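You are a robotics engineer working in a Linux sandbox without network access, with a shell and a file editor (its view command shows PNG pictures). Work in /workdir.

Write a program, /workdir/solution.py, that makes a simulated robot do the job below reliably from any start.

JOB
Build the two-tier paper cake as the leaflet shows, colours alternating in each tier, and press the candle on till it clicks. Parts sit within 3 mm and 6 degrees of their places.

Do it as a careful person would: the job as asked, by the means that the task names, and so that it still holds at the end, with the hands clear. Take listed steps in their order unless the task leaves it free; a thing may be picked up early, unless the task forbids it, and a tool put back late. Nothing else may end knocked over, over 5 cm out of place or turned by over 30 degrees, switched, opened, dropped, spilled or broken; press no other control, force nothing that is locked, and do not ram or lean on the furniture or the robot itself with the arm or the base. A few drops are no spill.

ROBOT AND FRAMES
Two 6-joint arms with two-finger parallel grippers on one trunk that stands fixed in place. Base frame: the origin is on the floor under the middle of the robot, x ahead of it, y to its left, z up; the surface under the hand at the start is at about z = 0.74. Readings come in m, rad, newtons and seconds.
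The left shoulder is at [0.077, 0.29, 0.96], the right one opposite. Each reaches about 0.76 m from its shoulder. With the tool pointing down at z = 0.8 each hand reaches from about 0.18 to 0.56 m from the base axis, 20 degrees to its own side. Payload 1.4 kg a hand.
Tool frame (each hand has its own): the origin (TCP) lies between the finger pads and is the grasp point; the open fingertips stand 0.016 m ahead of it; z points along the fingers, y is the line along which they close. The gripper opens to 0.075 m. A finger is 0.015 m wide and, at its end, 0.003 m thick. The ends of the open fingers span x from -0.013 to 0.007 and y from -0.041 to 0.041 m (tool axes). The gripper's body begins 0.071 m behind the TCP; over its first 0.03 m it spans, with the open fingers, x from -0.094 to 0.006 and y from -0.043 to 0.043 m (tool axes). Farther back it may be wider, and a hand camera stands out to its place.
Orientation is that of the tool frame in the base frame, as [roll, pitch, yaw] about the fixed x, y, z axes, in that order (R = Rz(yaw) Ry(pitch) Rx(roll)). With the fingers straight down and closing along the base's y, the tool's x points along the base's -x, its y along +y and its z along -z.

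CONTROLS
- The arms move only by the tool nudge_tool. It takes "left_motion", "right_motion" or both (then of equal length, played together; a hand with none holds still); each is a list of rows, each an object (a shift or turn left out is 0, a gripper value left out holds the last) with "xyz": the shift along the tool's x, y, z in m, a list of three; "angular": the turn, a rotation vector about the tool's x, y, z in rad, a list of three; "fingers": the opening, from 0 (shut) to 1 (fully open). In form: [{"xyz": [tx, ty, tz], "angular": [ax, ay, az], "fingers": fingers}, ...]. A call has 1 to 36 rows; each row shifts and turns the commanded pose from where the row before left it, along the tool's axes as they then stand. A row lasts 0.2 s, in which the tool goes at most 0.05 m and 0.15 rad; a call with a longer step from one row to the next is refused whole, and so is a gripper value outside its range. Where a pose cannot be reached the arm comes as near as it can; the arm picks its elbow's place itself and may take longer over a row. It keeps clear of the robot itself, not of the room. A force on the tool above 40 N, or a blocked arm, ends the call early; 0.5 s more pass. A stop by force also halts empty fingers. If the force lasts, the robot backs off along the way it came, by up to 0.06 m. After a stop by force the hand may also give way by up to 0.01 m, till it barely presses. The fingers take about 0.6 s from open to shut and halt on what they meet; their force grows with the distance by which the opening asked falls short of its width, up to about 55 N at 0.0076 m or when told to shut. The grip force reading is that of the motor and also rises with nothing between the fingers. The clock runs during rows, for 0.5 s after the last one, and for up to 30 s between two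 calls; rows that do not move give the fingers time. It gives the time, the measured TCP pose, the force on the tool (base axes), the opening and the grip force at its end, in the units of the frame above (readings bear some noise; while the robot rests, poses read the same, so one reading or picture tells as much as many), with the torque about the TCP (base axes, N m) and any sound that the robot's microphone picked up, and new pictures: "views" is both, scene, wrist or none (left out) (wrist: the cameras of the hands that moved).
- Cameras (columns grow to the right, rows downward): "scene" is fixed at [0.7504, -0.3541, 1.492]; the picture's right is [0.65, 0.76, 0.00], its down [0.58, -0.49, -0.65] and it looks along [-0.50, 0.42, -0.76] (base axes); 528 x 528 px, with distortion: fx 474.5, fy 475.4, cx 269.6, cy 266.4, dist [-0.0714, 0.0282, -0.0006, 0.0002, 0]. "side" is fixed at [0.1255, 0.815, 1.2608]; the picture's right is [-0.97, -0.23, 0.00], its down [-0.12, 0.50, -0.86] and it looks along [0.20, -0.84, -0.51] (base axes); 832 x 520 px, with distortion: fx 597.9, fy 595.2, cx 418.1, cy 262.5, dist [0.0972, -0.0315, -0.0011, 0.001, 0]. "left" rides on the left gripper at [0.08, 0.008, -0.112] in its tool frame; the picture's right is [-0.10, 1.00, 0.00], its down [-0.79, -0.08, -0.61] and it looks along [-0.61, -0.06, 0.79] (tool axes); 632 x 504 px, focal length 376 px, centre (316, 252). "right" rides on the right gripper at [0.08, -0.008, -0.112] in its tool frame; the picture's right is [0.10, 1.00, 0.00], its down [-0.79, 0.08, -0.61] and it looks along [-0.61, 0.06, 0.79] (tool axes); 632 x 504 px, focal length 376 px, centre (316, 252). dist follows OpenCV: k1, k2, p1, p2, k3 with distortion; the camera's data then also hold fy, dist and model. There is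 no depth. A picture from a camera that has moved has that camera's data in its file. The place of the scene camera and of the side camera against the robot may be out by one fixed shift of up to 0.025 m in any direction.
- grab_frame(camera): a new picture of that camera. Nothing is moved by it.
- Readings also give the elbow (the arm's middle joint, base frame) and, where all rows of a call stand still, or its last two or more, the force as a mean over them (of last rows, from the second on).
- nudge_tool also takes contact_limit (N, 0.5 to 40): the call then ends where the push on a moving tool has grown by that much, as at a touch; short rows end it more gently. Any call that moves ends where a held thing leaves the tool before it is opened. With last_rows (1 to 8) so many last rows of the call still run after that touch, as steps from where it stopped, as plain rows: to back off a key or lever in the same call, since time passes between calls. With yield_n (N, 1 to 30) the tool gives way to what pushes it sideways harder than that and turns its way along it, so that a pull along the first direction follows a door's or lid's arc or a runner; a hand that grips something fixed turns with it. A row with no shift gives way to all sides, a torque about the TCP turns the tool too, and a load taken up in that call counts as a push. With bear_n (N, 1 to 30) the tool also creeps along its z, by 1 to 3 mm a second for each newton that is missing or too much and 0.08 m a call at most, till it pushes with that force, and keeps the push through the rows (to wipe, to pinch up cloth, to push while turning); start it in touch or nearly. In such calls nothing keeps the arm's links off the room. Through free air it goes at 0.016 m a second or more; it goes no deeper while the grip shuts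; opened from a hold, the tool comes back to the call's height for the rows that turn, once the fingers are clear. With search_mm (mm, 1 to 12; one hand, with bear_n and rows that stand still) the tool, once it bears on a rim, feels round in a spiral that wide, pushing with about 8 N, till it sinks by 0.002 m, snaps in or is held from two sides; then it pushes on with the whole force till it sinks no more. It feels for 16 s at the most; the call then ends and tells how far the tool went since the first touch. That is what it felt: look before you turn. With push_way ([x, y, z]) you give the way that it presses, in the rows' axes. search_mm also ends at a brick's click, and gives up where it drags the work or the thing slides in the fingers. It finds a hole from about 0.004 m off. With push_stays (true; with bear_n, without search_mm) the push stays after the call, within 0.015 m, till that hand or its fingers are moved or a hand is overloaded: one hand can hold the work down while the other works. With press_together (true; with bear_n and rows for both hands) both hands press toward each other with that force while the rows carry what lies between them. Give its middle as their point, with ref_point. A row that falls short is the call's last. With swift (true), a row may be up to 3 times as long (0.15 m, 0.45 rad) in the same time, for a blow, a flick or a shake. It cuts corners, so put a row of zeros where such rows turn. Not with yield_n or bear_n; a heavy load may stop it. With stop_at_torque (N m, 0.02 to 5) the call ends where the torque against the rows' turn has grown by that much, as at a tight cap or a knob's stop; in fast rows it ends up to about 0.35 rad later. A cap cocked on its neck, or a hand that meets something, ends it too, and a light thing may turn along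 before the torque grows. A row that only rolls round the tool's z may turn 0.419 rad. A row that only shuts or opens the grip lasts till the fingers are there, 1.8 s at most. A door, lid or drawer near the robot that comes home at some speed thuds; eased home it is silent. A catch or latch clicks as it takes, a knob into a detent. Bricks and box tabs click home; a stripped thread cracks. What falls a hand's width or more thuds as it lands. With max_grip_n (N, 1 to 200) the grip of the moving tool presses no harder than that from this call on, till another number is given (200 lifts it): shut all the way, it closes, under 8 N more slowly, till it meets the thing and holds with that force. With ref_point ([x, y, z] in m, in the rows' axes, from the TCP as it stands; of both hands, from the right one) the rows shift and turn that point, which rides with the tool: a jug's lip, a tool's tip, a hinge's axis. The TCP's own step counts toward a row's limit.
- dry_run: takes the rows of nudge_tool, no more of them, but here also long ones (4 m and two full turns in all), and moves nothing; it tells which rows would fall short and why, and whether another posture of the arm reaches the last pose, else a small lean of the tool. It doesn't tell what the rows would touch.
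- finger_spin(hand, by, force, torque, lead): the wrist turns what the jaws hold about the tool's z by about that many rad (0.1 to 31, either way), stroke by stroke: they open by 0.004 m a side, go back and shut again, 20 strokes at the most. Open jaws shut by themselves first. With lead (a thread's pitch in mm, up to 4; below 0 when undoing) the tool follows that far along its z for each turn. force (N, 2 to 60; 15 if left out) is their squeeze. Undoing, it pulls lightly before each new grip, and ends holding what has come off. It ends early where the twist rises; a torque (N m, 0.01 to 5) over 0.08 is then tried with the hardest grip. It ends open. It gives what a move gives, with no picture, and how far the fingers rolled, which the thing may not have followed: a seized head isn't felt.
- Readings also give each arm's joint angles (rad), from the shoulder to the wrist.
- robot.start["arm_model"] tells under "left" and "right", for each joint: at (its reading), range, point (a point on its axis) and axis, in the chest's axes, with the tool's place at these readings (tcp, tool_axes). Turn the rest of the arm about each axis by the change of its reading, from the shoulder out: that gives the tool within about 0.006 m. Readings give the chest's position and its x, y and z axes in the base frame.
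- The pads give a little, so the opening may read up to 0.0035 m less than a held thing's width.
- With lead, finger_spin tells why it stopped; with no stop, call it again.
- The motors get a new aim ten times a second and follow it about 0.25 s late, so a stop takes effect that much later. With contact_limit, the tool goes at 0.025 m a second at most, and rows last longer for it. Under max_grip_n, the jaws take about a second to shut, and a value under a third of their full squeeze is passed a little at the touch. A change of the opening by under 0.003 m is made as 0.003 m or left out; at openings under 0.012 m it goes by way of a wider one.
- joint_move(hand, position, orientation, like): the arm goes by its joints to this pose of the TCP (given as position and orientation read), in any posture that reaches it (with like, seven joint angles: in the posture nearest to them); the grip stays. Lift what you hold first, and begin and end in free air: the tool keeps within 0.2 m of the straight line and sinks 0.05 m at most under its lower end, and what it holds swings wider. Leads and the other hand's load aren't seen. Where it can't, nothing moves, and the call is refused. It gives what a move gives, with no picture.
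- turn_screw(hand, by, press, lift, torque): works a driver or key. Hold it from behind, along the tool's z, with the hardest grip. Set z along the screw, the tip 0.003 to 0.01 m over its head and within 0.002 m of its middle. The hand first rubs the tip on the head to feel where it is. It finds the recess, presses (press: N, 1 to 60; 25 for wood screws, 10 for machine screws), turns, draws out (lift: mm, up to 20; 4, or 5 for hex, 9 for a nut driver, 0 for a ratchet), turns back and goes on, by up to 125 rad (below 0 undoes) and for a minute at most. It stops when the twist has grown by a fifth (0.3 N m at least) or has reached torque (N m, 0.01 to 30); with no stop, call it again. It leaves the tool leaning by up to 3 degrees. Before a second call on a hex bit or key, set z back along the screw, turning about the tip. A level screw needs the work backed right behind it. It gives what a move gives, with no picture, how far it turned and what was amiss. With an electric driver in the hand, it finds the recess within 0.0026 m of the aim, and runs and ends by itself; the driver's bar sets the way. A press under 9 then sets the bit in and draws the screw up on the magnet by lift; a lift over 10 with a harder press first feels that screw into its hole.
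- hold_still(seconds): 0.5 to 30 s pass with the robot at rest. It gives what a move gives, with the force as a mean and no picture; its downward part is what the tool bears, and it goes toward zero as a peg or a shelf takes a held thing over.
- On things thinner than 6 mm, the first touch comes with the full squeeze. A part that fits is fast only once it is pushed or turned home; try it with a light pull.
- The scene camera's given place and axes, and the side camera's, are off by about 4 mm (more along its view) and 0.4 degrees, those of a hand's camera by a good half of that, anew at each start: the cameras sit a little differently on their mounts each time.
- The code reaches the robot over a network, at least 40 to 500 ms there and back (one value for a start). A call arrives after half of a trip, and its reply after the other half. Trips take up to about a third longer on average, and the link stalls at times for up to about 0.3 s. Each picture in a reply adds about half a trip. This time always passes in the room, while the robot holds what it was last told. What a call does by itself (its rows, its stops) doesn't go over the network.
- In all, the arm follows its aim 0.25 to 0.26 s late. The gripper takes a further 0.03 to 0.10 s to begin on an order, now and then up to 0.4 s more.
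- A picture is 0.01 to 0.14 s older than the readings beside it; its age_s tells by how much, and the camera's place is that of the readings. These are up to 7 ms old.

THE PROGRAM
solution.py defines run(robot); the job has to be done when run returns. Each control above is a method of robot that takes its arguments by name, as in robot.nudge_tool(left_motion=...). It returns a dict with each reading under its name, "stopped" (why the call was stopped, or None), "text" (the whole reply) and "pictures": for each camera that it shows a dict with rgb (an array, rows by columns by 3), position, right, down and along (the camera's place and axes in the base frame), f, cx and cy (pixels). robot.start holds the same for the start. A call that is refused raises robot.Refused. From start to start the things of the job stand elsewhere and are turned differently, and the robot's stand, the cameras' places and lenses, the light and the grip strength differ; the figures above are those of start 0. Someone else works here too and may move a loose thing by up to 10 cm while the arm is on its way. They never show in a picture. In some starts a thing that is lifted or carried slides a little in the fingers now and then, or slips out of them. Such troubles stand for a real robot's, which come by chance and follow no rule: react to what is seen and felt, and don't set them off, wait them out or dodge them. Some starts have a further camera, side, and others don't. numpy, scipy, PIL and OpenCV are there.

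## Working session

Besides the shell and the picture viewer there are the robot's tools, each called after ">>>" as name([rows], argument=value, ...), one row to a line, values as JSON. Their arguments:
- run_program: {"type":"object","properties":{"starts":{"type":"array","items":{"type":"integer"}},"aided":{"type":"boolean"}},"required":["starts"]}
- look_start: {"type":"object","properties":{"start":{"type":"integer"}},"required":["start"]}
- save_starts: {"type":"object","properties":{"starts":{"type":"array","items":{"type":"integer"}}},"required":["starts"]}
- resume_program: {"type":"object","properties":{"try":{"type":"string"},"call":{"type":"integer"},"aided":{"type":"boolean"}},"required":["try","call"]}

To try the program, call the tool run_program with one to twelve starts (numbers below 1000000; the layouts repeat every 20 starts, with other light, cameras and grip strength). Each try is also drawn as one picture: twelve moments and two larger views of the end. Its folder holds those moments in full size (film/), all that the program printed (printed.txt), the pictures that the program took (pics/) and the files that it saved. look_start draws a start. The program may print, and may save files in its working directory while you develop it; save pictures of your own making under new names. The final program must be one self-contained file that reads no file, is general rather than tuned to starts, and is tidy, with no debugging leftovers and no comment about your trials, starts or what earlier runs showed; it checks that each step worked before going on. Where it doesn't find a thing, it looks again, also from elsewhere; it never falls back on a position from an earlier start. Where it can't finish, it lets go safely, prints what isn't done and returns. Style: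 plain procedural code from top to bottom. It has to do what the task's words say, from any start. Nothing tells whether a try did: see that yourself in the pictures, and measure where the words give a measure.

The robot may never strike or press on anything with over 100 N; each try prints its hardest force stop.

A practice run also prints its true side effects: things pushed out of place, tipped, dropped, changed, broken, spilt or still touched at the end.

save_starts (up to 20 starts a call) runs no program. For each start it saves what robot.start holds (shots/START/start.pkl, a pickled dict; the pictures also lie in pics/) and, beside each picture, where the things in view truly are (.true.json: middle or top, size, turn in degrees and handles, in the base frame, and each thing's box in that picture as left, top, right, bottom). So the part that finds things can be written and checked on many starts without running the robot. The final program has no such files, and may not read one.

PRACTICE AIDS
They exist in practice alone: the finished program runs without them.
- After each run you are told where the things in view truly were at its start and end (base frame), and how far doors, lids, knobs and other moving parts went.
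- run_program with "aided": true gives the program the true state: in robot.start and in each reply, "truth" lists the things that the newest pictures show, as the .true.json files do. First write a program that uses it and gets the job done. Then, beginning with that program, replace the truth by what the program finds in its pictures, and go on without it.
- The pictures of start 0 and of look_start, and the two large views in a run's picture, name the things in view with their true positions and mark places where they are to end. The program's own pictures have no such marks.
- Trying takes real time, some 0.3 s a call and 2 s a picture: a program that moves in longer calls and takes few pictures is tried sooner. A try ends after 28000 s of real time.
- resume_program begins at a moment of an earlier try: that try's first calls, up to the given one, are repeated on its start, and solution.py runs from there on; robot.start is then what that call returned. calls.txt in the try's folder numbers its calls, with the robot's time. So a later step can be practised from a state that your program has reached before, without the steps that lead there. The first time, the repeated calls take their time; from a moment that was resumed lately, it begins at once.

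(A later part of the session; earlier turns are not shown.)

```bash
cd /workdir && cat src/p5*.py src/p6*.py
```

```text
# ---------------------------------------------------------------- moving

POINTING_DOWN = np.diag([-1.0, 1.0, -1.0])
PARKED = {"left": (250, 490, 960), "right": (250, -440, 960)}
FULL_GAP = 75.0
SLAB = np.array([150.0, 880.0])


def tool_pose(place, yaw=0.0, lean=0.0):
    """The fingers point down, leaning away from the camera's side."""
    return frame(place, rotation(yaw * UP) @ rotation((0, -lean, 0)) @ POINTING_DOWN)


def within_range(hand, joints):
    limits = state[hand]["range"]
    return np.clip(joints, limits[:, 0] + 0.04, limits[:, 1] - 0.04)


def anchor(hand):
    """Give the arm a known aim at the place where it stands."""
    arm = state[hand]
    arm["command"] = chain(arm, within_range(hand, joints_now(hand)) + arm["lead"])[0]
    state["reply"] = state["robot"].joint_move(
        hand=hand, position=(arm["command"][:3, 3] / 1000).tolist(),
        orientation=Rotation.from_matrix(arm["command"][:3, :3]).as_euler("xyz").tolist())


def rows_to(command, goal, reach=48.0, swing=0.145):
    """Rows of nudge_tool that lead from one aim to another."""
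    step = inv(command) @ goal
    count = int(max(norm(step[:3, 3]) / reach, norm(rotation_vector(step)) / swing)) + 1
    poses = [between(command, goal, i / count) for i in range(count + 1)]
    steps = [inv(a) @ b for a, b in zip(poses, poses[1:])]
    return [{"xyz": (step[:3, 3] / 1000).tolist(), "angular": rotation_vector(step).tolist()} for step in steps]


def drive(hand, aims, gap=None, **options):
    """Play joint aims, a row for each. False if the call was cut short."""
    arm, rows = state[hand], []
    for joints in aims:
        goal = chain(arm, joints)[0]
        rows += rows_to(arm["command"], goal)
        arm["command"] = goal
    if gap is not None:
        rows[0]["fingers"] = min(gap / FULL_GAP, 1.0)
    for first in range(0, len(rows), 36):
        reply = state["reply"] = state["robot"].nudge_tool(**{hand + "_motion": rows[first:first + 36]}, **options)
        if reply["stopped"] or "out of reach" in reply["text"]:
            anchor(hand)
            return False
    return True


def follow(hand, path, gap=None, free=True):
    """Lead the joints along a path, each aimed ahead by its friction, which moves in free air refine."""
    arm, aims, last = state[hand], [], joints_now(hand)
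    for joints in path:
        way, last = np.clip((joints - last) / 0.001, -1, 1), joints
        aims.append(joints + arm["lead"] + arm["friction"] * way)
    done = drive(hand, aims + 2 * aims[-1:] + [last + arm["lead"]], gap)
    if done and free:
        lag = np.clip(last - joints_now(hand), -0.012, 0.012) * (abs(way) == 1)
        arm["lead"] = np.clip(arm["lead"] + 0.25 * lag, LEAD - 0.6 * FRICTION, LEAD + 0.6 * FRICTION)
        arm["friction"] = np.clip(arm["friction"] + 0.15 * lag * way, 0.6 * FRICTION, 1.4 * FRICTION)
    return done


def straight_path(hand, start, goal, step):
    count = int(max(norm(goal[:3, 3] - start[:3, 3]) / step, norm(rotation_vector(inv(start) @ goal)) / 0.08)) + 1
    return [within_range(hand, joints_for(state[hand], between(start, goal, (i + 1) / count))[0]) for i in range(count)]


def glide(hand, goal, step=8.0, gap=None, free=True):
    return follow(hand, straight_path(hand, tool_now(hand), goal, step), gap, free)


def settle(hand, goal, point=NONE, level=0.6, upward=1.2):
    """Push the joints through their friction until a point of the tool is where goal has it."""
    arm, push = state[hand], np.zeros(6)
    for _ in range(7):
        joints = joints_now(hand)
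        tool, twists = true_tool(arm, joints)
        miss = carried(goal, point) - carried(tool, point)
        turn = rotation_vector(goal @ inv(tool))
        error = within_range(hand, joints_for(arm, goal)[0]) - joints
        if abs(miss[2]) < upward and norm(turn) < 0.014 and norm(miss[:2]) < 2.5:
            if norm(miss[:2]) < level:
                return True
            slopes = (twists[:3] - skew(carried(tool, point)) @ twists[3:])[:2, 3:5]
            error = np.r_[0, 0, 0, np.linalg.solve(slopes.T @ slopes + 900 * np.eye(2), slopes.T @ miss[:2]), 0]
        error[abs(error) < 0.001] = 0
        again = push * error > 0
        push = np.where(again, push + np.sign(error) * np.maximum(abs(error), 0.15 * FRICTION),
                        0.7 * arm["friction"] * np.sign(error))
        push = np.clip(push, -1.7 * FRICTION, 1.7 * FRICTION)
        rest = joints + arm["lead"] + error
        if not drive(hand, 3 * [rest + push] + [rest]):
            break
    return False


def look(hand):
    return study(hand, state["robot"].grab_frame(camera=hand)["pictures"][hand])


def set_fingers(hand, gap, **options):
    return drive(hand, 6 * [model_joints(state[hand], state[hand]["command"])[0]], gap, **options)


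def held_by(hand):
    return next((part for part in state["parts"] if part["hand"] == hand), None)


def obstacles(hand, skip=None):
    """Upright cylinders round all that is in the way of a hand: x, y, top and radius."""
    rows = [(0, 0, TRAY_HEIGHT - 6, 2000)] + [(*state[side]["points"][0, :2], 1020, 48) for side in HANDS]
    rows += [(*PARKED[side][:2], 1020, 90) for side in HANDS if hand not in (side, None)]
    for part in known_parts():
        if part is not skip and not part["hand"]:
            for x, radius, top in MODELS[part["kind"]]["bulk"]:
                rows.append((*carried(part["pose"], (x, 0, top)), radius))
    return np.array(rows)


def clearance(points, cylinders):
    """How far points stay from the cylinders and from the robot's own slab."""
    aside = norm(points[:, None, :2] - cylinders[:, :2], axis=2) - cylinders[:, 3]
    return min(np.maximum(aside, points[:, None, 2] - cylinders[:, 2]).min(), (points[:, ::2] - SLAB).max(1).min())


def travel(hand, goal, gap=None):
    """Go up, across and down to goal, as low as all that stands between allows."""
    arm, start, held, cylinders = state[hand], tool_now(hand), held_by(hand), obstacles(hand)
    points = gripper_points(gap or gap_now(hand))
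    if held:
        points = np.vstack([points, carried(held["pose"], MODELS[held["kind"]]["edges"][::2, :3])])
    for height in max(start[2, 3], goal[2, 3]) + np.arange(0, 200, 10):
        tops = [shifted(pose, (height - pose[2, 3]) * UP) for pose in (start, goal)]
        a, b = (within_range(hand, joints_for(arm, pose)[0]) for pose in tops)
        count = int(max(norm(tops[0] - tops[1]) / 24, abs(b - a).max() / 0.085)) + 2
        across = [a + (b - a) * share for share in (1 - np.cos(np.linspace(0, np.pi, count + 1)[1:])) / 2]
        if all(clearance(carried(true_tool(arm, joints)[0], points), cylinders) > 14 for joints in across):
            break
    path = straight_path(hand, start, tops[0], 15) + across
    if height > goal[2, 3] + 1:
        path += straight_path(hand, tops[1], goal, 15)
    return follow(hand, path, gap)


def park(hand):
    travel(hand, tool_pose(PARKED[hand]))


def use(hand):
    """Take the other hand out of the way."""
    if state["working"] not in (hand, None):
        park(state["working"])
    state["working"] = hand


# ---------------------------------------------------------------- choosing grasps

LEANS = DEGREE * np.array([0, -9, 9, -18, 18, 26, 33, 39, 45])
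SPINS = DEGREE * np.arange(0, 360, 15)
OPEN_BY = 16.0


def grasp_of(model, spin, lean):
    """The tool in the frame of a part, its pads on the upright cylinder by which that is held."""
    turn = tool_pose(NONE, spin, lean)[:3, :3]
    pad, tips = turn @ (0.5, 0, 9), np.array([(6.8, 0, 15.8), (-5.8, 0, 15.8)]) @ turn[2]
    return frame(model["grip"] - (pad[0], pad[1], tips.min()), turn)


def grasp_costs(hand, part, pose, rise):
    """For each lean and spin, how awkward it is to hold the part at pose and by rise above it."""
    arm, model = state[hand], MODELS[part["kind"]]
    costs = np.full((len(LEANS), len(SPINS)), np.inf)
    if norm((carried(pose, model["grip"]) - arm["points"][0])[:2]) > 700:
        return costs
    points, cylinders = gripper_points(model["width"] + OPEN_BY), obstacles(hand, part)
    cylinders = cylinders[norm(cylinders[:, :2] - pose[:2, 3], axis=1) - cylinders[:, 3] < 260]
    for row, column in np.ndindex(costs.shape):
        tool = pose @ grasp_of(model, SPINS[column], LEANS[row])
        high, short = joints_for(arm, shifted(tool, rise * UP))
        if short > 0 or high[2] < 0.56 or joint_room(arm, high) < 0.07:
            continue
        room = min(joint_room(arm, high), joint_room(arm, joints_for(arm, tool)[0]))
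        clear = clearance(carried(tool, points), cylinders)
        if room > 0.07 and clear > 3:
            tight = np.maximum([1 - room / 0.35, 1 - (high[2] - 0.56) / 0.4, 2 - clear / 3], 0)
            costs[row, column] = (LEANS[row] / 0.6) ** 2 + tight @ tight + 0.02 * abs(high[5])
    return costs


def turned(part, pose, steps):
    """The pose turned about the part's grip by so many spins."""
    grip = MODELS[part["kind"]]["grip"]
    return pose @ frame(grip, steps * SPINS[1] * UP) @ frame(-grip)


def would_pass(way):
    """Ask the robot whether its arm stays clear of its body at both ends of a carry."""
    hand, grasp = way["hand"], grasp_of(MODELS[way["part"]["kind"]], way["spin"], way["lean"])
    arm, rows, command = state[hand], [], state[hand]["command"]
    for pose in (way["source"], turned(way["part"], way["goal"], way["steps"])):
        for shift in (60 * UP, (-6, 0, -4), 60 * UP):
            goal = chain(arm, within_range(hand, joints_for(arm, shifted(pose @ grasp, shift))[0]))[0]
            rows += rows_to(command, goal, 300, 0.8)
            command = goal
    return "meet" not in state["robot"].dry_run(**{hand + "_motion": rows})["text"]


def carries(hand, part, costs_there, goal, costs_here, onward):
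    """The ways to take a part to goal in one grasp; onward adds a cost for each turn in which it may arrive."""
    ways = []
    for steps in np.flatnonzero(np.isfinite(onward)):
        costs = costs_there + np.roll(costs_here, -steps, 1) + onward[steps]
        for row, column in np.argwhere(np.isfinite(costs)):
            ways.append({"cost": costs[row, column], "hand": hand, "part": part, "source": part["pose"], "goal": goal,
                         "steps": steps, "spin": SPINS[column], "lean": LEANS[row], "seat": None})
    return sorted(ways, key=lambda way: way["cost"])[:40]


def free_spots(part):
    """Places on the tray with room for the part, whichever way it is turned about its middle."""
    model, cylinders, tray = MODELS[part["kind"]], obstacles(None, part)[1:], state["tray"].astype(np.float32)
    radius = norm(model["edges"][:, :2] - model["middle"][:2], axis=1).max()
    spots = [np.array([x, y, TRAY_HEIGHT]) for x in range(260, 660, 10) for y in range(-350, 480, 10)
             if cv2.pointPolygonTest(tray, (x, y), True) > radius + 2]
    return [spot for spot in spots if clearance(spot[None], cylinders) > radius + 4]


def relays(first, second, part, costs_there, costs_here):
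    """The ways for the first hand to set a part down so that the second can take it to its goal."""
    model, spots = MODELS[part["kind"]], free_spots(part)
    if not (spots and np.isfinite(costs_there).any() and np.isfinite(costs_here).any()):
        return []
    shoulders = np.array([state[hand]["points"][0] for hand in (first, second)])
    spot = min(spots, key=lambda place: abs(norm((place - shoulders)[:, :2], axis=1) - 370).max())
    ways = []
    for steps in range(0, len(SPINS), 24 if model["round"] else 3):
        rest = frame(spot, (heading(part["pose"]) + SPINS[steps]) * UP) @ frame(-model["middle"] * (1, 1, 0))
        up = grasp_costs(second, part, rest, 50)
        onward = min((up + np.roll(costs_here, turn, 1)).min() for turn in np.flatnonzero(turns_of(model) == 0))
        if onward < np.inf:
            down = up if first == second else grasp_costs(first, part, rest, 50)
            ways += carries(first, part, costs_there, rest, down, turns_of(model) + onward + 2)
    return ways


def turns_of(model):
    """The cost of arriving turned by each spin: only round parts may."""
    return np.where(model["round"] | (SPINS == 0), 0.0, np.inf)


def plan(parts, seats):
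    """The next carry of one of these like parts: to a seat or, if no grasp allows that, to a free spot."""
    kind = parts[0]["kind"]
    model, goals = MODELS[kind], [seat_pose(kind, seat) for seat in seats]
    there = [{hand: grasp_costs(hand, part, part["pose"], 50) for hand in HANDS} for part in parts]
    here = [{hand: grasp_costs(hand, parts[0], goal @ frame((model["aside"] / 2, 0, 0)), model["rise"])
             for hand in HANDS} for goal in goals]
    direct = [[[{**way, "seat": seat} for hand in HANDS
                for way in carries(hand, part, costs[hand], goal, here[j][hand], turns_of(model))]
               for j, (seat, goal) in enumerate(zip(seats, goals))] for part, costs in zip(parts, there)]
    table = np.array([[min([way["cost"] for way in ways] + [12]) for ways in row] for row in direct])
    pairs = sorted(zip(*linear_sum_assignment(table)), key=lambda pair: table[pair])
    for i, j in pairs:
        ways = direct[i][j]
        if table[i, j] > 3.5:
            ways = ways + [way for first in HANDS for second in HANDS
                           for way in relays(first, second, parts[i], there[i][first], here[j][second])]
        for way in sorted(ways, key=lambda way: way["cost"] + 0.3 * (way["hand"] != state["working"]))[:30]:
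            use(way["hand"])
            if would_pass(way):
                return way
    return None
```

```bash
cd /workdir && cat src/p7*.py; cat dev/mk.sh dev/wrap.py dev/x2.py
```

```text
# ---------------------------------------------------------------- the cake

SEATS = {"pink": (0, 90, 180, 270), "brown": (45, 135, 225, 315), "board": (0,),
         "yellow": (30, 150, 270), "white": (90, 210, 330), "candle": (0,)}
DOWEL_TOP = 117.5


def only(kind):
    return state["parts"][KIT.index(kind)]


def seated(kinds=SEATS):
    return [part for part in state["parts"] if part["kind"] in kinds and part["seat"] is not None]


def base_of(kind):
    return only("drum" if kind in LARGE + ("board",) else "board")


def phase_of(tier, seat=None):
    """How a tier is turned, going by the wedges beside a seat or else by all of its wedges."""
    mates = [part for part in seated(tier) if part["seat"] != seat]
    beside = [part for part in mates if seat is not None and abs(wrapped((part["seat"] - seat) * DEGREE)) < 1.1]
    if not mates:
        return state["phase"] if tier == LARGE else phase_of(LARGE)
    spans = [carried(part["pose"], 1.2 * MODELS[part["kind"]]["middle"]) - base_of(tier[0])["pose"][:3, 3]
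             for part in beside or mates]
    angles = [np.arctan2(span[1], span[0]) - part["seat"] * DEGREE for span, part in zip(spans, beside or mates)]
    return np.angle(np.exp(1j * np.array(angles)).sum())


def seat_pose(kind, seat, whole_tier=False):
    """Where a part belongs."""
    base = base_of(kind)
    model = MODELS[base["kind"]]
    if MODELS[kind]["round"]:
        height = carried(base["pose"], model["hub"] * UP)[2]
        return frame(np.r_[carried(only("drum")["pose"], DOWEL_TOP * UP)[:2], height])
    tier, outward = (LARGE, 0.9) if kind in LARGE else (SMALL, -0.2)
    angle = phase_of(tier, None if whole_tier else seat) + seat * DEGREE
    return frame(carried(base["pose"], model["floor"] * UP), angle * UP) @ frame((outward, 0, 0))


def offset_of(part, goal):
    """How far a part's middle lies from where goal has it, in the axes of goal, and how far it is turned."""
    model, pose = MODELS[part["kind"]], inv(goal) @ pose_of(part)
    turn = tilt(pose) if model["round"] else norm(rotation_vector(pose))
    return carried(pose, model["middle"]) - model["middle"], turn


def shake_cake(shift):
    """Allow that a touch has shifted the drum with all that is on it, and turned the board."""
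    loosen_level([only("drum")] + seated(), shift, shift / 100)
    if seated(SMALL):
        loosen_level(seated(("board",) + SMALL), 0.1 * shift, shift / 25)


def floor_height(kind):
    """How high a part of this kind stands when it is on the cake."""
    drum, board = MODELS["drum"], MODELS["board"]
    above_board = board["floor"] if kind in SMALL else board["hub"] if kind == "candle" else 0
    return TRAY_HEIGHT + (drum["floor"] if kind in LARGE else drum["hub"] + above_board)


def attach(hand, part, pose):
    """Note that the fingers have closed on a part that had this pose in the tool frame."""
    model = MODELS[part["kind"]]
    part.update(hand=hand, seat=None)
    put(part, shifted(pose, (0, -carried(pose, model["grip"] + 6 * UP)[1], 0)))
    loosen([part], pads_of(part), (0.5, 0.25, 0.5, 0.008, 0.008, 0.02))


def detach(part, height):
    """Note that a part has been let go, to stand level at this height."""
    pose, middle = pose_of(part), MODELS[part["kind"]]["middle"]
    part["hand"] = None
    put(part, frame(np.r_[carried(pose, middle)[:2], height + middle[2]], heading(pose) * UP) @ frame(-middle))
    loosen_level([part], 1.0, 0.03)
    if part["kind"] in ("board", "candle") and part["seat"] is not None:
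        tie_to_dowel(part)


def tie_to_dowel(part):
    """A part that is threaded on the dowel shares the drum's axis."""
    drum = only("drum")
    put(part, frame(np.r_[drum["pose"][:2, 3], floor_height(part["kind"])]))
    link = np.eye(SIZE)
    link[part["columns"], drum["columns"]] = adjoint(inv(centre_of(part)) @ centre_of(drum))
    state["spread"] = link @ state["spread"] @ link.T
    loosen_level([part], 0.25, 0)


# ---------------------------------------------------------------- finding

SURVEY = [(330, 270), (470, 270), (330, -150), (470, -150), (600, -120), (600, 270), (430, 70), (260, 70), (600, 70),
          (260, 400), (430, 450), (260, -330), (430, -350)]


def look_at(place, distance=350.0):
    """Look down on a place of the table with the nearer hand."""
    hand = "left" if place[1] > -20 else "right"
    arm, target = state[hand], np.r_[place[:2], TRAY_HEIGHT]
    out = target - arm["points"][0]
    for lean in np.arange(-0.1, 0.8, 0.1):
        tool = tool_pose(NONE, 0.6 * np.arctan2(out[1], out[0]), lean)
        tool = shifted(tool, target - carried(tool, arm["mount"][:3, 3] + distance * np.array([-0.34, 0, 0.94])))
        tool[0, 3] = max(tool[0, 3], 250)
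        joints, short = joints_for(arm, tool)
        if joints[2] > 0.56 and joint_room(arm, joints) > 0.06:
            use(hand)
            travel(hand, tool, FULL_GAP)
            return look(hand)
    return None


def search(parts):
    """Look from one place after another until all of these parts are found."""
    places = [middle_of(part) for part in parts if part["doubt"] and part["pose"] is not None] + SURVEY
    for distance in (350, 260):
        for place in places:
            if not any(part["doubt"] for part in parts):
                return True
            look_at(place, distance)
    return not any(part["doubt"] for part in parts)


# ---------------------------------------------------------------- handling

def holds(hand):
    part = held_by(hand)
    return part is not None and gap_now(hand) > 0.6 * MODELS[part["kind"]]["width"]


def let_go(hand, level=1.0):
    """Open the fingers, rise, and see where the part stands."""
    part = held_by(hand)
    pose = pose_of(part)
    set_fingers(hand, MODELS[part["kind"]]["width"] + 14)
    part["hand"] = None
    put(part, pose, level, 2, 0.04, 0.03)
    glide(hand, shifted(tool_now(hand), 50 * UP), 10)
    look(hand)


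def pick_up(way):
    """Take a part by its grip and lift it."""
    hand, part = way["hand"], way["part"]
    model = MODELS[part["kind"]]
    grasp = grasp_of(model, way["spin"], way["lean"])
    travel(hand, shifted(part["pose"] @ grasp, 50 * UP), model["width"] + OPEN_BY)
    loosen(part, 1.5, 0.5, 0.01, 0.03)
    for height in (model["bulk"][0, 2] - model["grip"][2] + 6, 0, None):
        look(hand)
        shift, turn = offset_of(part, way["source"])
        if part["doubt"] or part["match"] is None or norm(shift) > 12 or turn > 0.25:
            glide(hand, shifted(tool_now(hand), 50 * UP), 10)
            return False
        if height is not None:
            glide(hand, shifted(part["pose"] @ grasp, min(height, 25) * UP), 6)
    settle(hand, part["pose"] @ grasp, NONE, 1.2, 1.3)
    pose = inv(tool_now(hand)) @ part["pose"]
    set_fingers(hand, 0, max_grip_n=10)
    part["hand"], part["seat"] = hand, None
    put(part, shifted(pose, (0, -carried(pose, model["grip"] + 6 * UP)[1], 0)), 0.7, 0.5, 0.012, 0.015)
    if abs(gap_now(hand) - model["width"]) > 3.5:
        let_go(hand, 3)
        return False
    glide(hand, shifted(tool_now(hand), 20 * UP), 6)
    return holds(hand)


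def tool_for(part, pose):
    """The tool's pose that gives the held part this pose, and the point of the tool at the part's foot."""
    return pose @ inv(part["pose"]), carried(part["pose"], MODELS[part["kind"]]["middle"] * (1, 1, 0))


def bring(hand, pose, step=8.0, free=True):
    glide(hand, tool_for(held_by(hand), pose)[0], step, free=free)


def hold_at(hand, pose, level, upward):
    return settle(hand, *tool_for(held_by(hand), pose), level, upward)


def set_down(way):
    """Stand the held part on the tray."""
    hand, part = way["hand"], way["part"]
    rest = turned(part, way["goal"], way["steps"])
    travel(hand, tool_for(part, shifted(rest, 60 * UP))[0])
    look(hand)
    bring(hand, shifted(rest, 10 * UP))
    look(hand)
    bring(hand, shifted(rest, -UP), 3, False)
    let_go(hand)


def seat_wedge(way):
    """Lower a wedge beside its seat, slide it in toward the hub over the rim, and set it down."""
    hand, part, kind = way["hand"], way["part"], way["part"]["kind"]
    model, base = MODELS[kind], MODELS[base_of(kind)["kind"]]
    over_rim = base["rim"] - base["floor"] + 3.5

    def goal(outward, upward):
        return seat_pose(kind, way["seat"]) @ frame((outward, 0, upward))

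    travel(hand, tool_for(part, goal(model["aside"], model["rise"]))[0])
    shake_cake(1.0)
    look(hand)
    bring(hand, goal(model["aside"], model["height"] + 6))
    look(hand)
    hold_at(hand, goal(model["aside"], model["height"] + 6), 1.5, 3)
    bring(hand, goal(model["aside"] - 2, over_rim + 8), 6)
    for inward in (0.3, 1.3, 2.3):
        bring(hand, goal(-inward, over_rim), 2.5, False)
        shake_cake(0.5)
        look(hand)
        hold_at(hand, goal(-inward, over_rim), 0.8, 2)
        bring(hand, goal(-inward, -1.5), 3, False)
        shake_cake(0.5)
        look(hand)
        if offset_of(part, goal(0, 0))[0][2] < 2.8:
            break
    for mate in seated(LARGE if kind in LARGE else SMALL):
        loosen(mate, 0.6, 0.1, 0.002, 0.01)
    part["seat"] = way["seat"]
    let_go(hand)


def hover_over_dowel(way, above):
    """Hold the part upright with its hole just over the dowel."""
    hand, part = way["hand"], way["part"]

    def goal(height):
        tip = carried(only("drum")["pose"], DOWEL_TOP * UP)
        return frame(tip + height * UP, (heading(way["goal"]) + SPINS[way["steps"]]) * UP)

    travel(hand, tool_for(part, goal(14))[0])
    shake_cake(0.5)
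    look(hand)
    bring(hand, goal(above))
    for _ in range(4):
        hold_at(hand, goal(above), 0.4, 1.5)
        look(hand)
        miss = (inv(goal(above)) @ pose_of(part))[:3, 3]
        if norm(miss[:2]) < 0.5:
            break
    return goal


def seat_board(way):
    hand, part = way["hand"], way["part"]
    goal = hover_over_dowel(way, 4)
    bring(hand, goal(-8), 2, False)
    look(hand)
    if offset_of(part, goal(0))[0][2] > -3:
        raise RuntimeError("board")
    bring(hand, goal(MODELS["drum"]["hub"] - DOWEL_TOP - 1), 4, False)
    shake_cake(1.0)
    look(hand)
    part["seat"] = 0
    let_go(hand)


def seat_candle(way):
    hand, part = way["hand"], way["part"]
    goal = hover_over_dowel(way, 4)
    bring(hand, goal(-8), 2, False)
    look(hand)
    raise RuntimeError("candle")


def misfits():
    """The parts on the cake that do not sit as they should."""
    offsets = [(part, *offset_of(part, seat_pose(part["kind"], part["seat"], True))) for part in seated()]
    return [part for part, shift, turn in offsets if norm(shift) > 2.6 or turn > 4.5 * DEGREE]


def run(robot):
    state.update(robot=robot, working=None)
    start_filter(robot.start)
    for hand in HANDS:
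        study(hand, robot.start["pictures"][hand])
    for hand in HANDS:
        anchor(hand)
    for hand in HANDS:
        park(hand)
    search(state["parts"])
    turns = [np.exp(4j * heading(part["pose"])) for part in known_parts() if part["kind"] in LARGE]
    state["phase"] = np.angle(np.median(np.real(turns)) + 1j * np.median(np.imag(turns))) / 4
    for kind in SEATS:
        for _ in range(4 * len(SEATS[kind])):
            seats = [seat for seat in SEATS[kind] if seat not in [part["seat"] for part in seated([kind])]]
            if not seats:
                break
            parts = [part for part in state["parts"] if part["kind"] == kind and part["seat"] is None]
            if not search(parts + [base_of(kind)]):
                raise RuntimeError("not found")
            way = plan(parts, seats)
            if pick_up(way):
                if way["seat"] is None:
                    set_down(way)
                else:
                    {"board": seat_board, "candle": seat_candle}.get(kind, seat_wedge)(way)
            elif held_by(way["hand"]):
                raise RuntimeError("slipped")
            misfits()
    park(state["working"])
#!/bin/bash
# mk.sh [extra file]: development build of solution.py
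cd /workdir; cat src/p*.py $1 dev/wrap.py > solution.py; python3 -m py_compile solution.py


# ---- development wrapper
import pickle,time,json,glob,sys,os,traceback
exec(open('/workdir/dev/show.py').read())
np.set_printoptions(precision=2,suppress=True,linewidth=200)
LOG=[];TRACE=open('trace.txt','w')
def P(*a,loud=False):
    t='%4d %6.1f '%(state['robot'].n,state['reply'].get('time_s',0))+' '.join(map(str,a));print(t,file=TRACE,flush=True)
    if loud: print(t[:160])
class Spy:
    def __init__(s,robot): s.r=robot;s.start=robot.start;s.Refused=robot.Refused;s.n=0;s.states={};LOG.append(('start',{},s.pack(robot.start)))
    def pack(s,r): return {**r,'pictures':{k:{**p,'rgb':cv2.imencode('.png',p['rgb'])[1]} for k,p in (r.get('pictures') or {}).items()}}
    def __getattr__(s,name):
        def call(**kw):
            r=getattr(s.r,name)(**kw);s.n+=1;LOG.append((name,kw,s.pack(r)))
            extra=[l for l in r['text'].split('\n') if l and not l.startswith(('left_','right_','time_s','chest','left joints','right joints'))]
            if name=='dry_run':
                if 'short' in r['text']: P('dry',r['text'][-150:].replace('\n',' '))
            elif (extra and name!='grab_frame') or r.get('stopped'): P('!!',name,r.get('stopped'),extra)
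            return r
        return call
def plain(): return pickle.dumps({k:v for k,v in state.items() if k!='robot'})
_study=study
def study(hand,picture):
    n=state['robot'].n;state['robot'].states[n]=plain()
    v=_study(hand,picture)
    cv2.imwrite('v%04d.jpg'%n,draw(v,picture['rgb']),[1,85]);held=held_by(hand)
    P('look',hand,matches(),'' if not held else 'held %s %s'%(held['pose'][:3,3].round(1),np.degrees(rotation_vector(held['pose'])).round(1)))
    return v
def miss_of(hand,goal,point=NONE):
    t=tool_now(hand);return np.r_[carried(t,point)-carried(goal,point),np.degrees(rotation_vector(t@inv(goal)))].round(1)
def idx(part): return [q is part for q in state['parts']].index(True)
_glide=glide
def glide(hand,goal,*a,**k):
    ok=_glide(hand,goal,*a,**k);P('glide z%.0f'%goal[2,3],miss_of(hand,goal),'F',state['reply'][hand+'_wrist_force'],'gap %.1f'%gap_now(hand));return ok
_travel=travel
def travel(hand,goal,*a,**k):
    ok=_travel(hand,goal,*a,**k);P('travel',hand,goal[:3,3].round(0),miss_of(hand,goal),'q',joints_now(hand));return ok
_settle=settle
def settle(hand,goal,point=NONE,*a,**k):
    n=state['robot'].n;ok=_settle(hand,goal,point,*a,**k);P('settle',ok,state['robot'].n-n,miss_of(hand,goal,point));return ok
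_plan=plan
def plan(*a):
    state['robot'].states['plan%d'%state['robot'].n]=plain()
    t=time.process_time();w=_plan(*a)
    P('PLAN',None if not w else '%s %s#%d seat %s lean %.0f spin %.0f cost %.2f'%(w['hand'],w['part']['kind'],idx(w['part']),w['seat'],w['lean']/DEGREE,w['spin']/DEGREE,w['cost']),'cpu %.1f'%(time.process_time()-t));return w
_pick_up=pick_up
def pick_up(way):
    ok=_pick_up(way);P('PICK',ok,'gap %.1f'%gap_now(way['hand']),state['reply'][way['hand']+'_grasp_force']);return ok
_misfits=misfits
def misfits():
    o=[(idx(p),*offset_of(p,seat_pose(p['kind'],p['seat'],True))) for p in seated()];m=_misfits()
    P('SEATED',' '.join('%d:%.1f/%.1f'%(i,norm(s),t/DEGREE) for i,s,t in o),'misfits',[idx(p) for p in m]);return m
_run=run
def run(robot):
    spy=Spy(robot);t=time.process_time()
    try: _run(spy)
    except Exception: P(traceback.format_exc());print(traceback.format_exc()[-300:])
    print('calls',spy.n,'cpu %.0f'%(time.process_time()-t));spy.states['end']=plain()
    pickle.dump(LOG,open('log.pkl','wb'));pickle.dump(spy.states,open('states.pkl','wb'))
def run(robot):
    state.update(pickle.loads(pickle.load(open('/workdir/runs/009_start10/states.pkl','rb'))[484]));state['robot']=robot
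    h='right';part=held_by(h);look(h)
    def rep(t=''): P(t,'z',(pose_of(part)[:3,3]-seat_pose('candle',0)[:3,3]).round(1),'tilt %.1f'%(tilt(pose_of(part))/DEGREE),'%.1f'%gap_now(h),state['reply'][h+'_wrist_force'],loud=True)
    def goal(z): return frame(carried(only('drum')['pose'],DOWEL_TOP*UP)+z*UP,heading(pose_of(part))*UP)
    bring(h,goal(5));hold_at(h,goal(3),0.4,1);rep()
    def snap(name,hand):
        p=robot.grab_frame(camera=hand)['pictures'][hand];cv2.imwrite(name+'.png',p['rgb'][:,:,::-1]);study(hand,p)
    D=only('drum')['pose'][:3,3]
    for i,(dx,dy,z,yaw,lean) in enumerate([(-20,130,850,-1.5,0.75),(0,115,835,-1.57,0.85)]):
        travel('left',tool_pose((D[0]+dx,D[1]+dy+90,z+30),yaw,lean));glide('left',tool_pose((D[0]+dx,D[1]+dy,z),yaw,lean));snap('side%d'%i,'left')
    glide('left',tool_pose((D[0],D[1]+250,900),-1.57,0.6));park('left')
    set_fingers(h,0,max_grip_n=200);rep()
    down=tool_now(h)[:3,:3].T@-UP
    r=state['reply']=robot.nudge_tool(right_motion=8*[{}],bear_n=15,search_mm=4,push_way=down.tolist())
    print([l for l in r['text'].split('\n') if not l.startswith(('left','right_','right j','chest','time'))]);rep()
    look(h);rep()
    anchor(h);rep();look(h)
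    let_go(h);rep()
    travel(h,tool_pose((470,0,900),0,0.35));snap('leaf0',h)
    travel(h,tool_pose((470,-80,900),0,0.35));snap('leaf1',h)
```

```bash
cd /workdir && cat dev/lib.py dev/replay.py dev/show.py dev/z.py dev/m.py dev/t_truth.py dev/cal.py; ls runs/009_start10 | head -30; ls runs/012_start10
```

```text
import pickle,time,json,glob,sys,os
exec(compile(''.join(open(f).read() for f in sorted(glob.glob('/workdir/src/p*.py'))),'/workdir/tmp/all.py','exec'))
open('/workdir/tmp/all.py','w').write(''.join(open(f).read() for f in sorted(glob.glob('/workdir/src/p*.py'))))
exec(open('/workdir/dev/show.py').read())
# replay the pictures of a run through the present filter
exec(open('/workdir/dev/lib.py').read())
CEN={'pink':(48.6,0,27),'brown':(48.6,0,27),'yellow':(31.8,0,23),'white':(31.8,0,23),'board':(0,0,25.5),'drum':(0,0,59),'candle':(0,0,33)}
def replay(r,each,stop=9999):
    L=pickle.load(open(f'/workdir/runs/{r}/log.pkl','rb'));S=pickle.load(open(f'/workdir/runs/{r}/states.pkl','rb'));state.clear();start_filter(L[0][2]);state['phase']=0
    for n,(name,kw,rep) in enumerate(L[:stop]):
        if name=='nudge_tool':
            h='left' if 'left_motion' in kw else 'right';f=kw[h+'_motion'][0].get('fingers');p=held_by(h)
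            if f==0 and not p:
                T=tool_now(h);p=min(known_parts(),key=lambda p:norm(carried(p['pose'],MODELS[p['kind']].get('grip',(999,0,0)))-carried(T,(0,0,12))));attach(h,p,inv(T)@p['pose'])
            elif f and p:
                on=norm((middle_of(p)-middle_of(only('drum')))[:2])<70
                for m in seated(LARGE if p['kind'] in LARGE else SMALL) if on else []: loosen_level([m],.6,.01)
                p['seat']=0 if on else None;detach(p,floor_height(p['kind']) if on else TRAY_HEIGHT)
            elif p and rep[h+'_finger_gap']<.008: detach(p,TRAY_HEIGHT);p['doubt']=True
        if name not in('grab_frame','dry_run'): state['reply']=rep
        for h in HANDS:
            if h in rep['pictures']:
                if held_by(h): shake_cake(.5)
                pic=rep['pictures'][h];pic={**pic,'rgb':cv2.imdecode(pic['rgb'],1)};v=study(h,pic);each(n,h,v,pic,rep,L)
def errors(rep,L):
    T=rep['truth'];D=[t for t in L[0][2]['truth']+T if 'drum' in t['name']][-1];E={}
    if only('drum')['pose'] is None: return E
    d0=carried(only('drum')['pose'],CEN['drum']);d1=np.array(D['centre'])*1e3
    for i,p in enumerate(state['parts']):
        C=[t for t in T if p['kind'] in t['name']]
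        if p['match'] is None or not C or (norm(middle_of(p)-d0)>130 and not p['hand']): continue
        c=carried(pose_of(p),CEN[p['kind']])-d0+d1;t=min(C,key=lambda t:norm(np.array(t['centre'])*1e3-c))
        E[i]=np.r_[c-np.array(t['centre'])*1e3,tilt(pose_of(p))/DEGREE,t['tilt'],p['match'],bool(p['hand'])]
    return E
if __name__=='__main__' and sys.argv[0].endswith('replay.py'):
    V=[];R={};last=[None]
    def each(n,h,v,pic,rep,L):
        E=errors(rep,L);p=held_by(h)
        V.append((n,h,pic,pickle.dumps({k:x for k,x in state.items()})))
        for i,e in E.items(): R.setdefault((state['parts'][i]['kind'],int(e[6])),[]).append(e)
        if p:
            i=[q is p for q in state['parts']].index(True)
            if i in E:
                if i!=last[0]: print('\n%d n%d'%(i,n),end=' ')
                last[0]=i;print((tool_now(h)[:3,:3].T@E[i][:3]).round().astype(int),'%.0f/%d m%.0f'%(E[i][3],E[i][4],100*E[i][5]),end=' ')
    replay(sys.argv[1],each);print()
    for k,e in sorted(R.items()): e=np.array(e);print(k,len(e),'mean',e[:,:3].mean(0).round(1),'sd',e[:,:3].std(0).round(1),'max',abs(e[:,:3]).max().round(1),'match',np.percentile(e[:,5],[0,10,50]))
    pickle.dump(V,open(f'/workdir/tmp/V_{sys.argv[1]}.pkl','wb'))
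np.set_printoptions(precision=2,suppress=True,linewidth=170)
def draw(view,rgb,k=2):
    im=cv2.resize(rgb[:,:,::-1],None,fx=k,fy=k,interpolation=cv2.INTER_CUBIC);aim(view)
    fingers=[{"kind":kind,"hand":view['hand'],"pose":frame((0,side*view["gap"]/2,0))} for kind,side in(("finger+",1),("finger-",-1))]
    for p in known_parts()+fingers:
        if p['hand'] not in(None,view['hand']): continue
        px=outline(view,p)[1]
        for u in px: cv2.circle(im,tuple(int(v) for v in np.rint(((u+.5)*k-.5)*16)),int(8*k+2),(0,0,255) if p.get('doubt') else (0,255,0),-1,cv2.LINE_AA,4)
        if len(px) and p.get('match') is not None: cv2.putText(im,'%d:%.2f'%([q is p for q in state['parts']].index(True),p['match']),tuple(int(v) for v in px.mean(0)*k),0,.3*k,(255,0,0),k)
    return im
def truth_list(things):
    B=[]
    for t in things:
        n=t['name'].split();R=rotation(np.radians(t['yaw'])*UP);c=np.array(t['centre'])*1e3;c[2]=t['foot_top_z'][0]*1e3
        if 'wedge' in n: B.append((n[1],frame(c-R@[48.5 if n[0]=='large' else 32,0,0],R),t['tilt']))
        elif 'drum' in n or 'board' in n: B.append(('drum' if 'drum' in n else 'board',frame(c),t['tilt']))
    return B
def truth_start(s):
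    T={}
    for f in glob.glob(f'/workdir/shots/{s}/pics/*.true.json'):
        for t in json.load(open(f))['things']: T[(t['name'],tuple(t['centre']))]=t
    return truth_list([T[k] for k in sorted(T)])
def compare(B):
    "rigid fit of the estimate to the truth; residuals"
    pr=[]
    for i,p in enumerate(state['parts']):
        if p['pose'] is None or p['hand']: continue
        m=MODELS[p['kind']]['middle'];c=[(norm(carried(T,m)-middle_of(p)),j) for j,(k,T,_) in enumerate(B) if k==p['kind']]
        if c: pr.append((i,p,B[min(c)[1]][1],min(c)[0]))
    if len(pr)<2: return pr,None,None
    a=np.array([middle_of(p) for _,p,_,_ in pr]);b=np.array([carried(T,MODELS[p['kind']]['middle']) for _,p,T,_ in pr])
    a0,b0=a-a.mean(0),b-b.mean(0);th=np.arctan2((a0[:,0]*b0[:,1]-a0[:,1]*b0[:,0]).sum(),(a0[:,:2]*b0[:,:2]).sum())
    r=a0@rotation(th*UP).T-b0
    e=np.array([np.r_[rr,0 if MODELS[p['kind']]['round'] else np.degrees(wrapped(heading(p['pose'])+th-heading(T))),np.degrees(tilt(p['pose']))] for rr,(_,p,T,_) in zip(r,pr)])
    return pr,e,np.r_[a.mean(0)-b.mean(0),np.degrees(th)]
def matches(): return ' '.join(('%d:%.2f%s'%(i,p['match'],'?'*int(p['doubt']))) for i,p in enumerate(state['parts']) if p['match'] is not None)
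# z.py run:n:part[:pre] ... zoom on a part with the outline before (pre) or after the look
exec(open('/workdir/dev/lib.py').read())
ims=[];C={}
for a in sys.argv[1:]:
    r,n,i,*pre=a.split(':');n=int(n);i=int(i)
    if r not in C: C[r]=pickle.load(open(f'/workdir/runs/{r}/log.pkl','rb')),pickle.load(open(f'/workdir/runs/{r}/states.pkl','rb'))
    L,S=C[r];state.clear();state.update(pickle.loads(S[n]));hand=L[n][1]['camera'];pic=L[n][2]['pictures'][hand];pic={**pic,'rgb':cv2.imdecode(pic['rgb'],1)}
    v=make_view(hand,pic) if pre else study(hand,pic)
    p=state['parts'][i];px=project(v,carried(pose_of(p),MODELS[p['kind']]['edges'][:,:3]));c=(px.max(0)+px.min(0))/2;h=max((px.max(0)-px.min(0)).max()/2+12,40);k=330/h
    M=np.array([[k,0,330-k*c[0]],[0,k,330-k*c[1]]]);im=cv2.warpAffine(np.ascontiguousarray(pic['rgb'][:,:,::-1]),M,(660,660),flags=cv2.INTER_CUBIC)
    im=(255*(im/255.)**.75).astype(np.uint8)
    for q in known_parts():
        if q['hand'] in(None,hand):
            _,px,_,col=outline(v,q)
            for u,cc in zip(px,col): cv2.circle(im,tuple(int(x) for x in np.rint((M@[*u,1])*16)),24,(0,255,0) if cc else (255,120,0),-1,cv2.LINE_AA,4)
    cv2.putText(im,a+' %.2f'%(p['match'] or 0),(5,20),0,.6,(0,0,255),2);ims.append(im)
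while len(ims)%2: ims.append(ims[0]*0)
cv2.imwrite('/workdir/tmp/m.png',np.vstack([np.hstack(ims[i:i+2]) for i in range(0,len(ims),2)]))
import sys,cv2,numpy as np,glob
# m.py run n1 n2 ... : montage of overlays
r=sys.argv[1];ims=[]
for n in sys.argv[2:]:
    im=cv2.imread(f'/workdir/runs/{r}/v{int(n):04d}.jpg')[:800,130:1134]
    im=cv2.resize(im,None,fx=.66,fy=.66,interpolation=cv2.INTER_AREA);cv2.putText(im,n,(5,20),0,.7,(0,0,255),2);ims.append(im)
c=2 if len(ims)<5 else 3
while len(ims)%c: ims.append(ims[0]*0)
cv2.imwrite('/workdir/tmp/m.png',np.vstack([np.hstack(ims[i:i+c]) for i in range(0,len(ims),c)]))
# t_truth.py run a b parts... : estimate (after each look) against the truth, relative to the drum
exec(open('/workdir/dev/lib.py').read())
r=sys.argv[1];a,b=map(int,sys.argv[2:4]);ids=list(map(int,sys.argv[4:]))
L=pickle.load(open(f'/workdir/runs/{r}/log.pkl','rb'));S=pickle.load(open(f'/workdir/runs/{r}/states.pkl','rb'))
CEN={'pink':(48.6,0,26.7),'brown':(48.6,0,26.7),'yellow':(31.8,0,22.7),'white':(31.8,0,22.7),'board':(0,0,25.3),'drum':(0,0,59),'candle':(0,0,33)}
for n in sorted(k for k in S if isinstance(k,int) and a<=k<=b):
    state.clear();state.update(pickle.loads(S[n]));rep=L[n][2];hand=L[n][1]['camera'];pic=rep['pictures'][hand]
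    study(hand,{**pic,'rgb':cv2.imdecode(pic['rgb'],1)})
    T=rep['truth'];D=[t for t in L[0][2]['truth']+T if 'drum' in t['name']][-1];out=''
    off=np.array(D['centre'])*1e3-carried(state['parts'][0]['pose'],CEN['drum'])
    for i in ids:
        p=state['parts'][i];P_=pose_of(p);c=carried(P_,CEN[p['kind']])+off
        C=[t for t in T if p['kind'] in t['name']]
        if not C: continue
        t=min(C,key=lambda t:norm(np.array(t['centre'])*1e3-c))
        out+=' | %d%s m%.2f err %s yaw %.0f/%.0f tilt %.1f/%d z %.0f'%(i,'H' if p['hand'] else ' ',p['match'] or 0,(c-np.array(t['centre'])*1e3).round(1),heading(P_)/DEGREE,t['yaw'],tilt(P_)/DEGREE,t['tilt'],t['centre'][2]*1e3)
    print(n,out)
exec(open('/workdir/dev/lib.py').read())
G=np.arange(-3,3.01,.2);DR,DZ=np.meshgrid(G,G,indexing='ij');SC={}
def classes(kind):
    m=MODELS[kind];E=m['edges'];out=[];rx=m['grip'][0] if 'grip' in m else 0
    for e in E:
        if abs(e[5])>.9: out.append((None,NONE));continue
        n=np.cross(e[3:6],UP);r=np.hypot(e[0]-rx,e[1])
        if m['round']: key='r%.1f z%.1f'%(r,e[2]);c=NONE
        elif r<9.6 and e[2]>1: key='rose r%.1f z%.1f'%(r,e[2]);c=np.array([rx,0,0])
        else: c=m['middle'];n0=n*np.sign(n@(e[:3]-c));key=('arc' if n0[0]>.5 else 'tip' if n0[0]<-.9 else 'side')+' z%.1f'%e[2]
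        out.append((key,n*np.sign(n@(e[:3]-c))))
    return out
CL={k:classes(k) for k in set(KIT)}
for r in sys.argv[1:]:
  for n,h,pic,st in pickle.load(open(f'/workdir/tmp/V_{r}.pkl','rb')):
    state.clear();state.update(pickle.loads(st));v=make_view(h,pic)
    for p in known_parts():
        if not p['match'] or p['match']<.55 or (p['hand'] and not MODELS[p['kind']]['round']): continue
        k=p['kind'];T=pose_of(p);E=MODELS[k]['edges'];pts,px,nr,col=outline(v,p);loc=carried(inv(T),pts)
        if norm(v['camera'][:3,3]-middle_of(p))>260: continue
        j=norm(loc[:,None]-E[:,:3],axis=2);ok=j.min(1)<1e-3;j=j.argmin(1)
        steps=np.arange(-14,14.1,.5);xy=(px[:,None]+steps[:,None]*nr[:,None]).astype(np.float32)
        lab=cv2.remap(v['lab'],xy,None,cv2.INTER_LINEAR);tint=cv2.remap(v['tint'],xy,None,cv2.INTER_LINEAR)
        sl=norm(lab[:,6:-2]-lab[:,2:-6],axis=2);like=np.sqrt(likeness(tint[:,:-8],col[:,None]));pk=np.pad((sl[:,1:-1]>sl[:,:-2])&(sl[:,1:-1]>=sl[:,2:]),((0,0),(1,1)))
        prof=cv2.GaussianBlur((pk*sl**2/(sl**2+16)*(.05+.95*like)).astype(np.float32),(9,1),1.4)*3.5
        for a in np.flatnonzero(ok):
            key,out=CL[k][j[a]]
            if key is None: continue
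            dr=(project(v,pts[a]+T[:3,:3]@out)-px[a])@nr[a];dz=(project(v,pts[a]+T[:3,2])-px[a])@nr[a]
            s=SC.setdefault(('large' if k in LARGE else 'small' if k in SMALL else k,key,'held' if p['hand'] else '','on' if k in SMALL and p['seat'] is not None else ''),[0,0]);s[0]=s[0]+np.interp(DR*dr+DZ*dz,steps[4:-4],prof[a]);s[1]+=1
for k,(s,n) in sorted(SC.items()):
    s=s/n;i,j=np.unravel_index(s.argmax(),s.shape);print(' '.join(k).ljust(30),n,'now %.2f best %.2f at dr %.1f dz %.1f | dr only %.1f (%.2f)'%(s[15,15],s.max(),G[i],G[j],G[s[:,15].argmax()],s[:,15].max()))
calls.txt
film
film.png
log.pkl
pics
printed.txt
solution.py
states.pkl
trace.txt
v0000.jpg
v0006.jpg
v0008.jpg
v0011.jpg
v0015.jpg
v0017.jpg
v0019.jpg
v0025.jpg
v0027.jpg
v0030.jpg
v0038.jpg
v0040.jpg
v0044.jpg
v0047.jpg
v0050.jpg
v0052.jpg
v0054.jpg
v0059.jpg
v0061.jpg
v0064.jpg
v0067.jpg
calls.txt
film
film.png
leaf0.png
leaf1.png
log.pkl
pics
printed.txt
side0.png
side1.png
solution.py
states.pkl
trace.txt
v0001.jpg
v0012.jpg
v0015.jpg
v0020.jpg
v0022.jpg
v0025.jpg
v0028.jpg
v0030.jpg
```

View /workdir/start0/pics/000_scene.png

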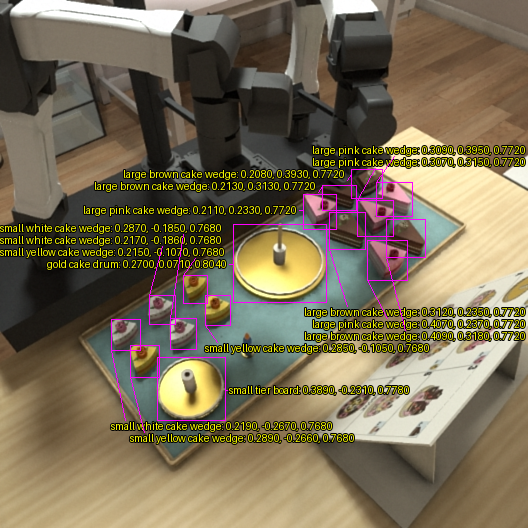

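View /workdir/runs/012_start10/leaf0.png

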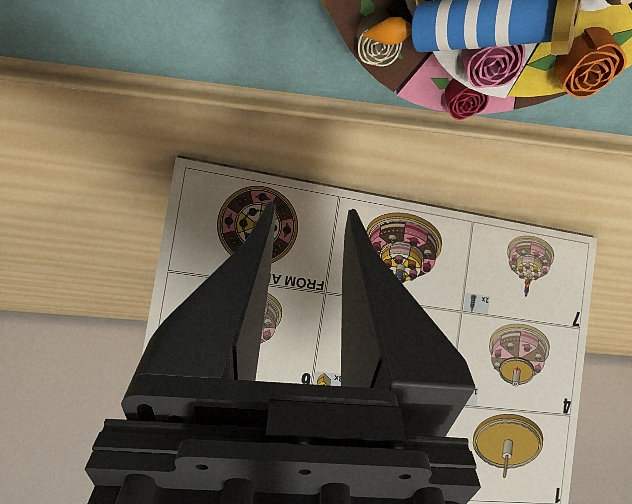

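```bash
cd /workdir && cat runs/012_start10/printed.txt | head -40; cut -c1-220 runs/012_start10/trace.txt | head -40; sed -n 1,3p runs/012_start10/calls.txt | cut -c1-300
```

```text
   9  994.8  z [ 0.  -0.4 20.2] tilt 0.2 14.5 [-1.7, -2.4, -1.2]
  18 1027.9  z [-1.4 -6.6 21.5] tilt 0.4 13.8 [-0.6, -1.6, -1.0]
['the right tool went since the first touch: [0.0007, 0.0, -0.0004]']
  19 1046.4  z [ 1.4 -5.  11.8] tilt 7.6 13.8 [-0.2, 0.9, 9.1]
  20 1046.4  z [ 2.9 -4.4 14.3] tilt 8.0 13.8 [-0.2, 0.9, 9.1]
  21 1048.8  z [ 4.6 -4.5 16.6] tilt 8.4 13.8 [-0.7, -0.3, 1.9]
  25 1055.2  z [ 3.7 -5.  18.8] tilt 7.4 28.7 [2.5, 3.4, 1.5]
calls 30 cpu 7
   1  981.5 look right 0:0.62 1:0.65 2:0.79 3:0.78 5:0.70 6:0.71 7:0.75 8:0.55 9:0.55 11:0.70 12:0.80 13:0.70 15:0.70 16:0.72 held [-1.6  0.1 22.7] [ 44.3 165.8   2.9]
   2  984.1 glide z892 [-0.2  0.1  1.8  0.1  0.2  0. ] F [-1.8, -1.5, -1.6] gap 14.5
   9  994.8 settle False 7 [ 0.  -0.4  1.6  0.2 -0.   0. ]
   9  994.8  z [ 0.  -0.4 20.2] tilt 0.2 14.5 [-1.7, -2.4, -1.2]
  10 1001.8 travel left [371. 297. 880.] [-2.1  0.6 -1.4  0.7  0.7  0.1] q [-0.33  0.24  2.03  1.03  0.86 -1.93]
  11 1005.5 glide z850 [ 0.8  1.5  1.5  0.5 -0.2  0.1] F [0.1, -0.6, 0.8] gap 31.8
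  12 1005.5 look left 0:0.73 2:0.58 3:0.76 4:0.77 6:0.68 7:0.65 9:0.53 10:0.63 14:0.56 15:0.62 
  13 1009.5 travel left [391. 282. 865.] [-1.   1.3 -1.3  0.5  0.7  0.4] q [-0.31  0.39  1.94  1.06  0.77 -2.02]
  14 1013.3 glide z835 [ 2.1  0.5  0.8  0.4 -0.2 -0.1] F [1.3, 0.3, 0.2] gap 31.8
  15 1013.3 look left 0:0.70 2:0.65 3:0.77 4:0.73 6:0.71 7:0.46 9:0.53 15:0.73 
  16 1019.5 glide z900 [-0.7 -2.4 -0.8  0.1  0.2 -0.5] F [0.5, -0.4, 0.1] gap 31.8
  17 1026.0 travel left [250. 490. 960.] [-0.3 -0.6  2.2  0.6 -0.1  0.1] q [-0.79  0.07  1.82  1.17  1.58 -0.8 ]
  18 1027.9  z [-1.4 -6.6 21.5] tilt 0.4 13.8 [-0.6, -1.6, -1.0]
  19 1027.9 !! nudge_tool None ['the right tool went since the first touch: [0.0007, 0.0, -0.0004]']
  19 1046.4  z [ 1.4 -5.  11.8] tilt 7.6 13.8 [-0.2, 0.9, 9.1]
  20 1046.4 look right 0:0.69 1:0.68 2:0.82 3:0.77 5:0.70 6:0.72 7:0.68 8:0.66 9:0.46 11:0.72 12:0.82 13:0.81 15:0.72 16:0.74 held [-1.5  0.1 22.6] [ 44.3 165.7   3. ]
  20 1046.4  z [ 2.9 -4.4 14.3] tilt 8.0 13.8 [-0.2, 0.9, 9.1]
  21 1048.8  z [ 4.6 -4.5 16.6] tilt 8.4 13.8 [-0.7, -0.3, 1.9]
  22 1048.8 look right 0:0.67 1:0.67 2:0.83 3:0.78 5:0.69 6:0.76 7:0.66 8:0.64 9:0.41? 11:0.70 12:0.79 13:0.80 15:0.69 16:0.75 held [ 0.1 -0.1 19.5] [ 44.  164.7   3.3]
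  24 1055.2 glide z937 [-1.3 -1.6  1.8  0.1 -0.2 -0. ] F [2.5, 3.4, 1.5] gap 28.7
  25 1055.2 look right 0:0.54? 1:0.70 2:0.83 3:0.77 4:0.76 5:0.62 6:0.69 7:0.70 8:0.48 9:0.49 10:0.75 11:0.50 12:0.79 13:0.48 14:0.70 15:0.80 16:0.12? 
  25 1055.2  z [ 3.7 -5.  18.8] tilt 7.4 28.7 [2.5, 3.4, 1.5]
  27 1066.6 travel right [470.   0. 900.] [-1.3 -0.8 -0.6 -0.   0.3  0.5] q [0.7  0.87 0.88 1.06 1.78 0.63]
  28 1066.6 look right 2:0.79 7:0.56 8:0.69 12:0.63 16:0.14? 
  29 1070.6 travel right [470. -80. 900.] [ 1.2 -0.3  2.3  0.3  0.1  0.1] q [0.56 0.64 1.28 0.87 1.74 0.49]
  30 1070.6 look right 0:0.50? 2:0.79 8:0.63 9:0.14? 
1 6.3 s joint_move
2 7.2 s joint_move
3 11.9 s nudge_tool
```

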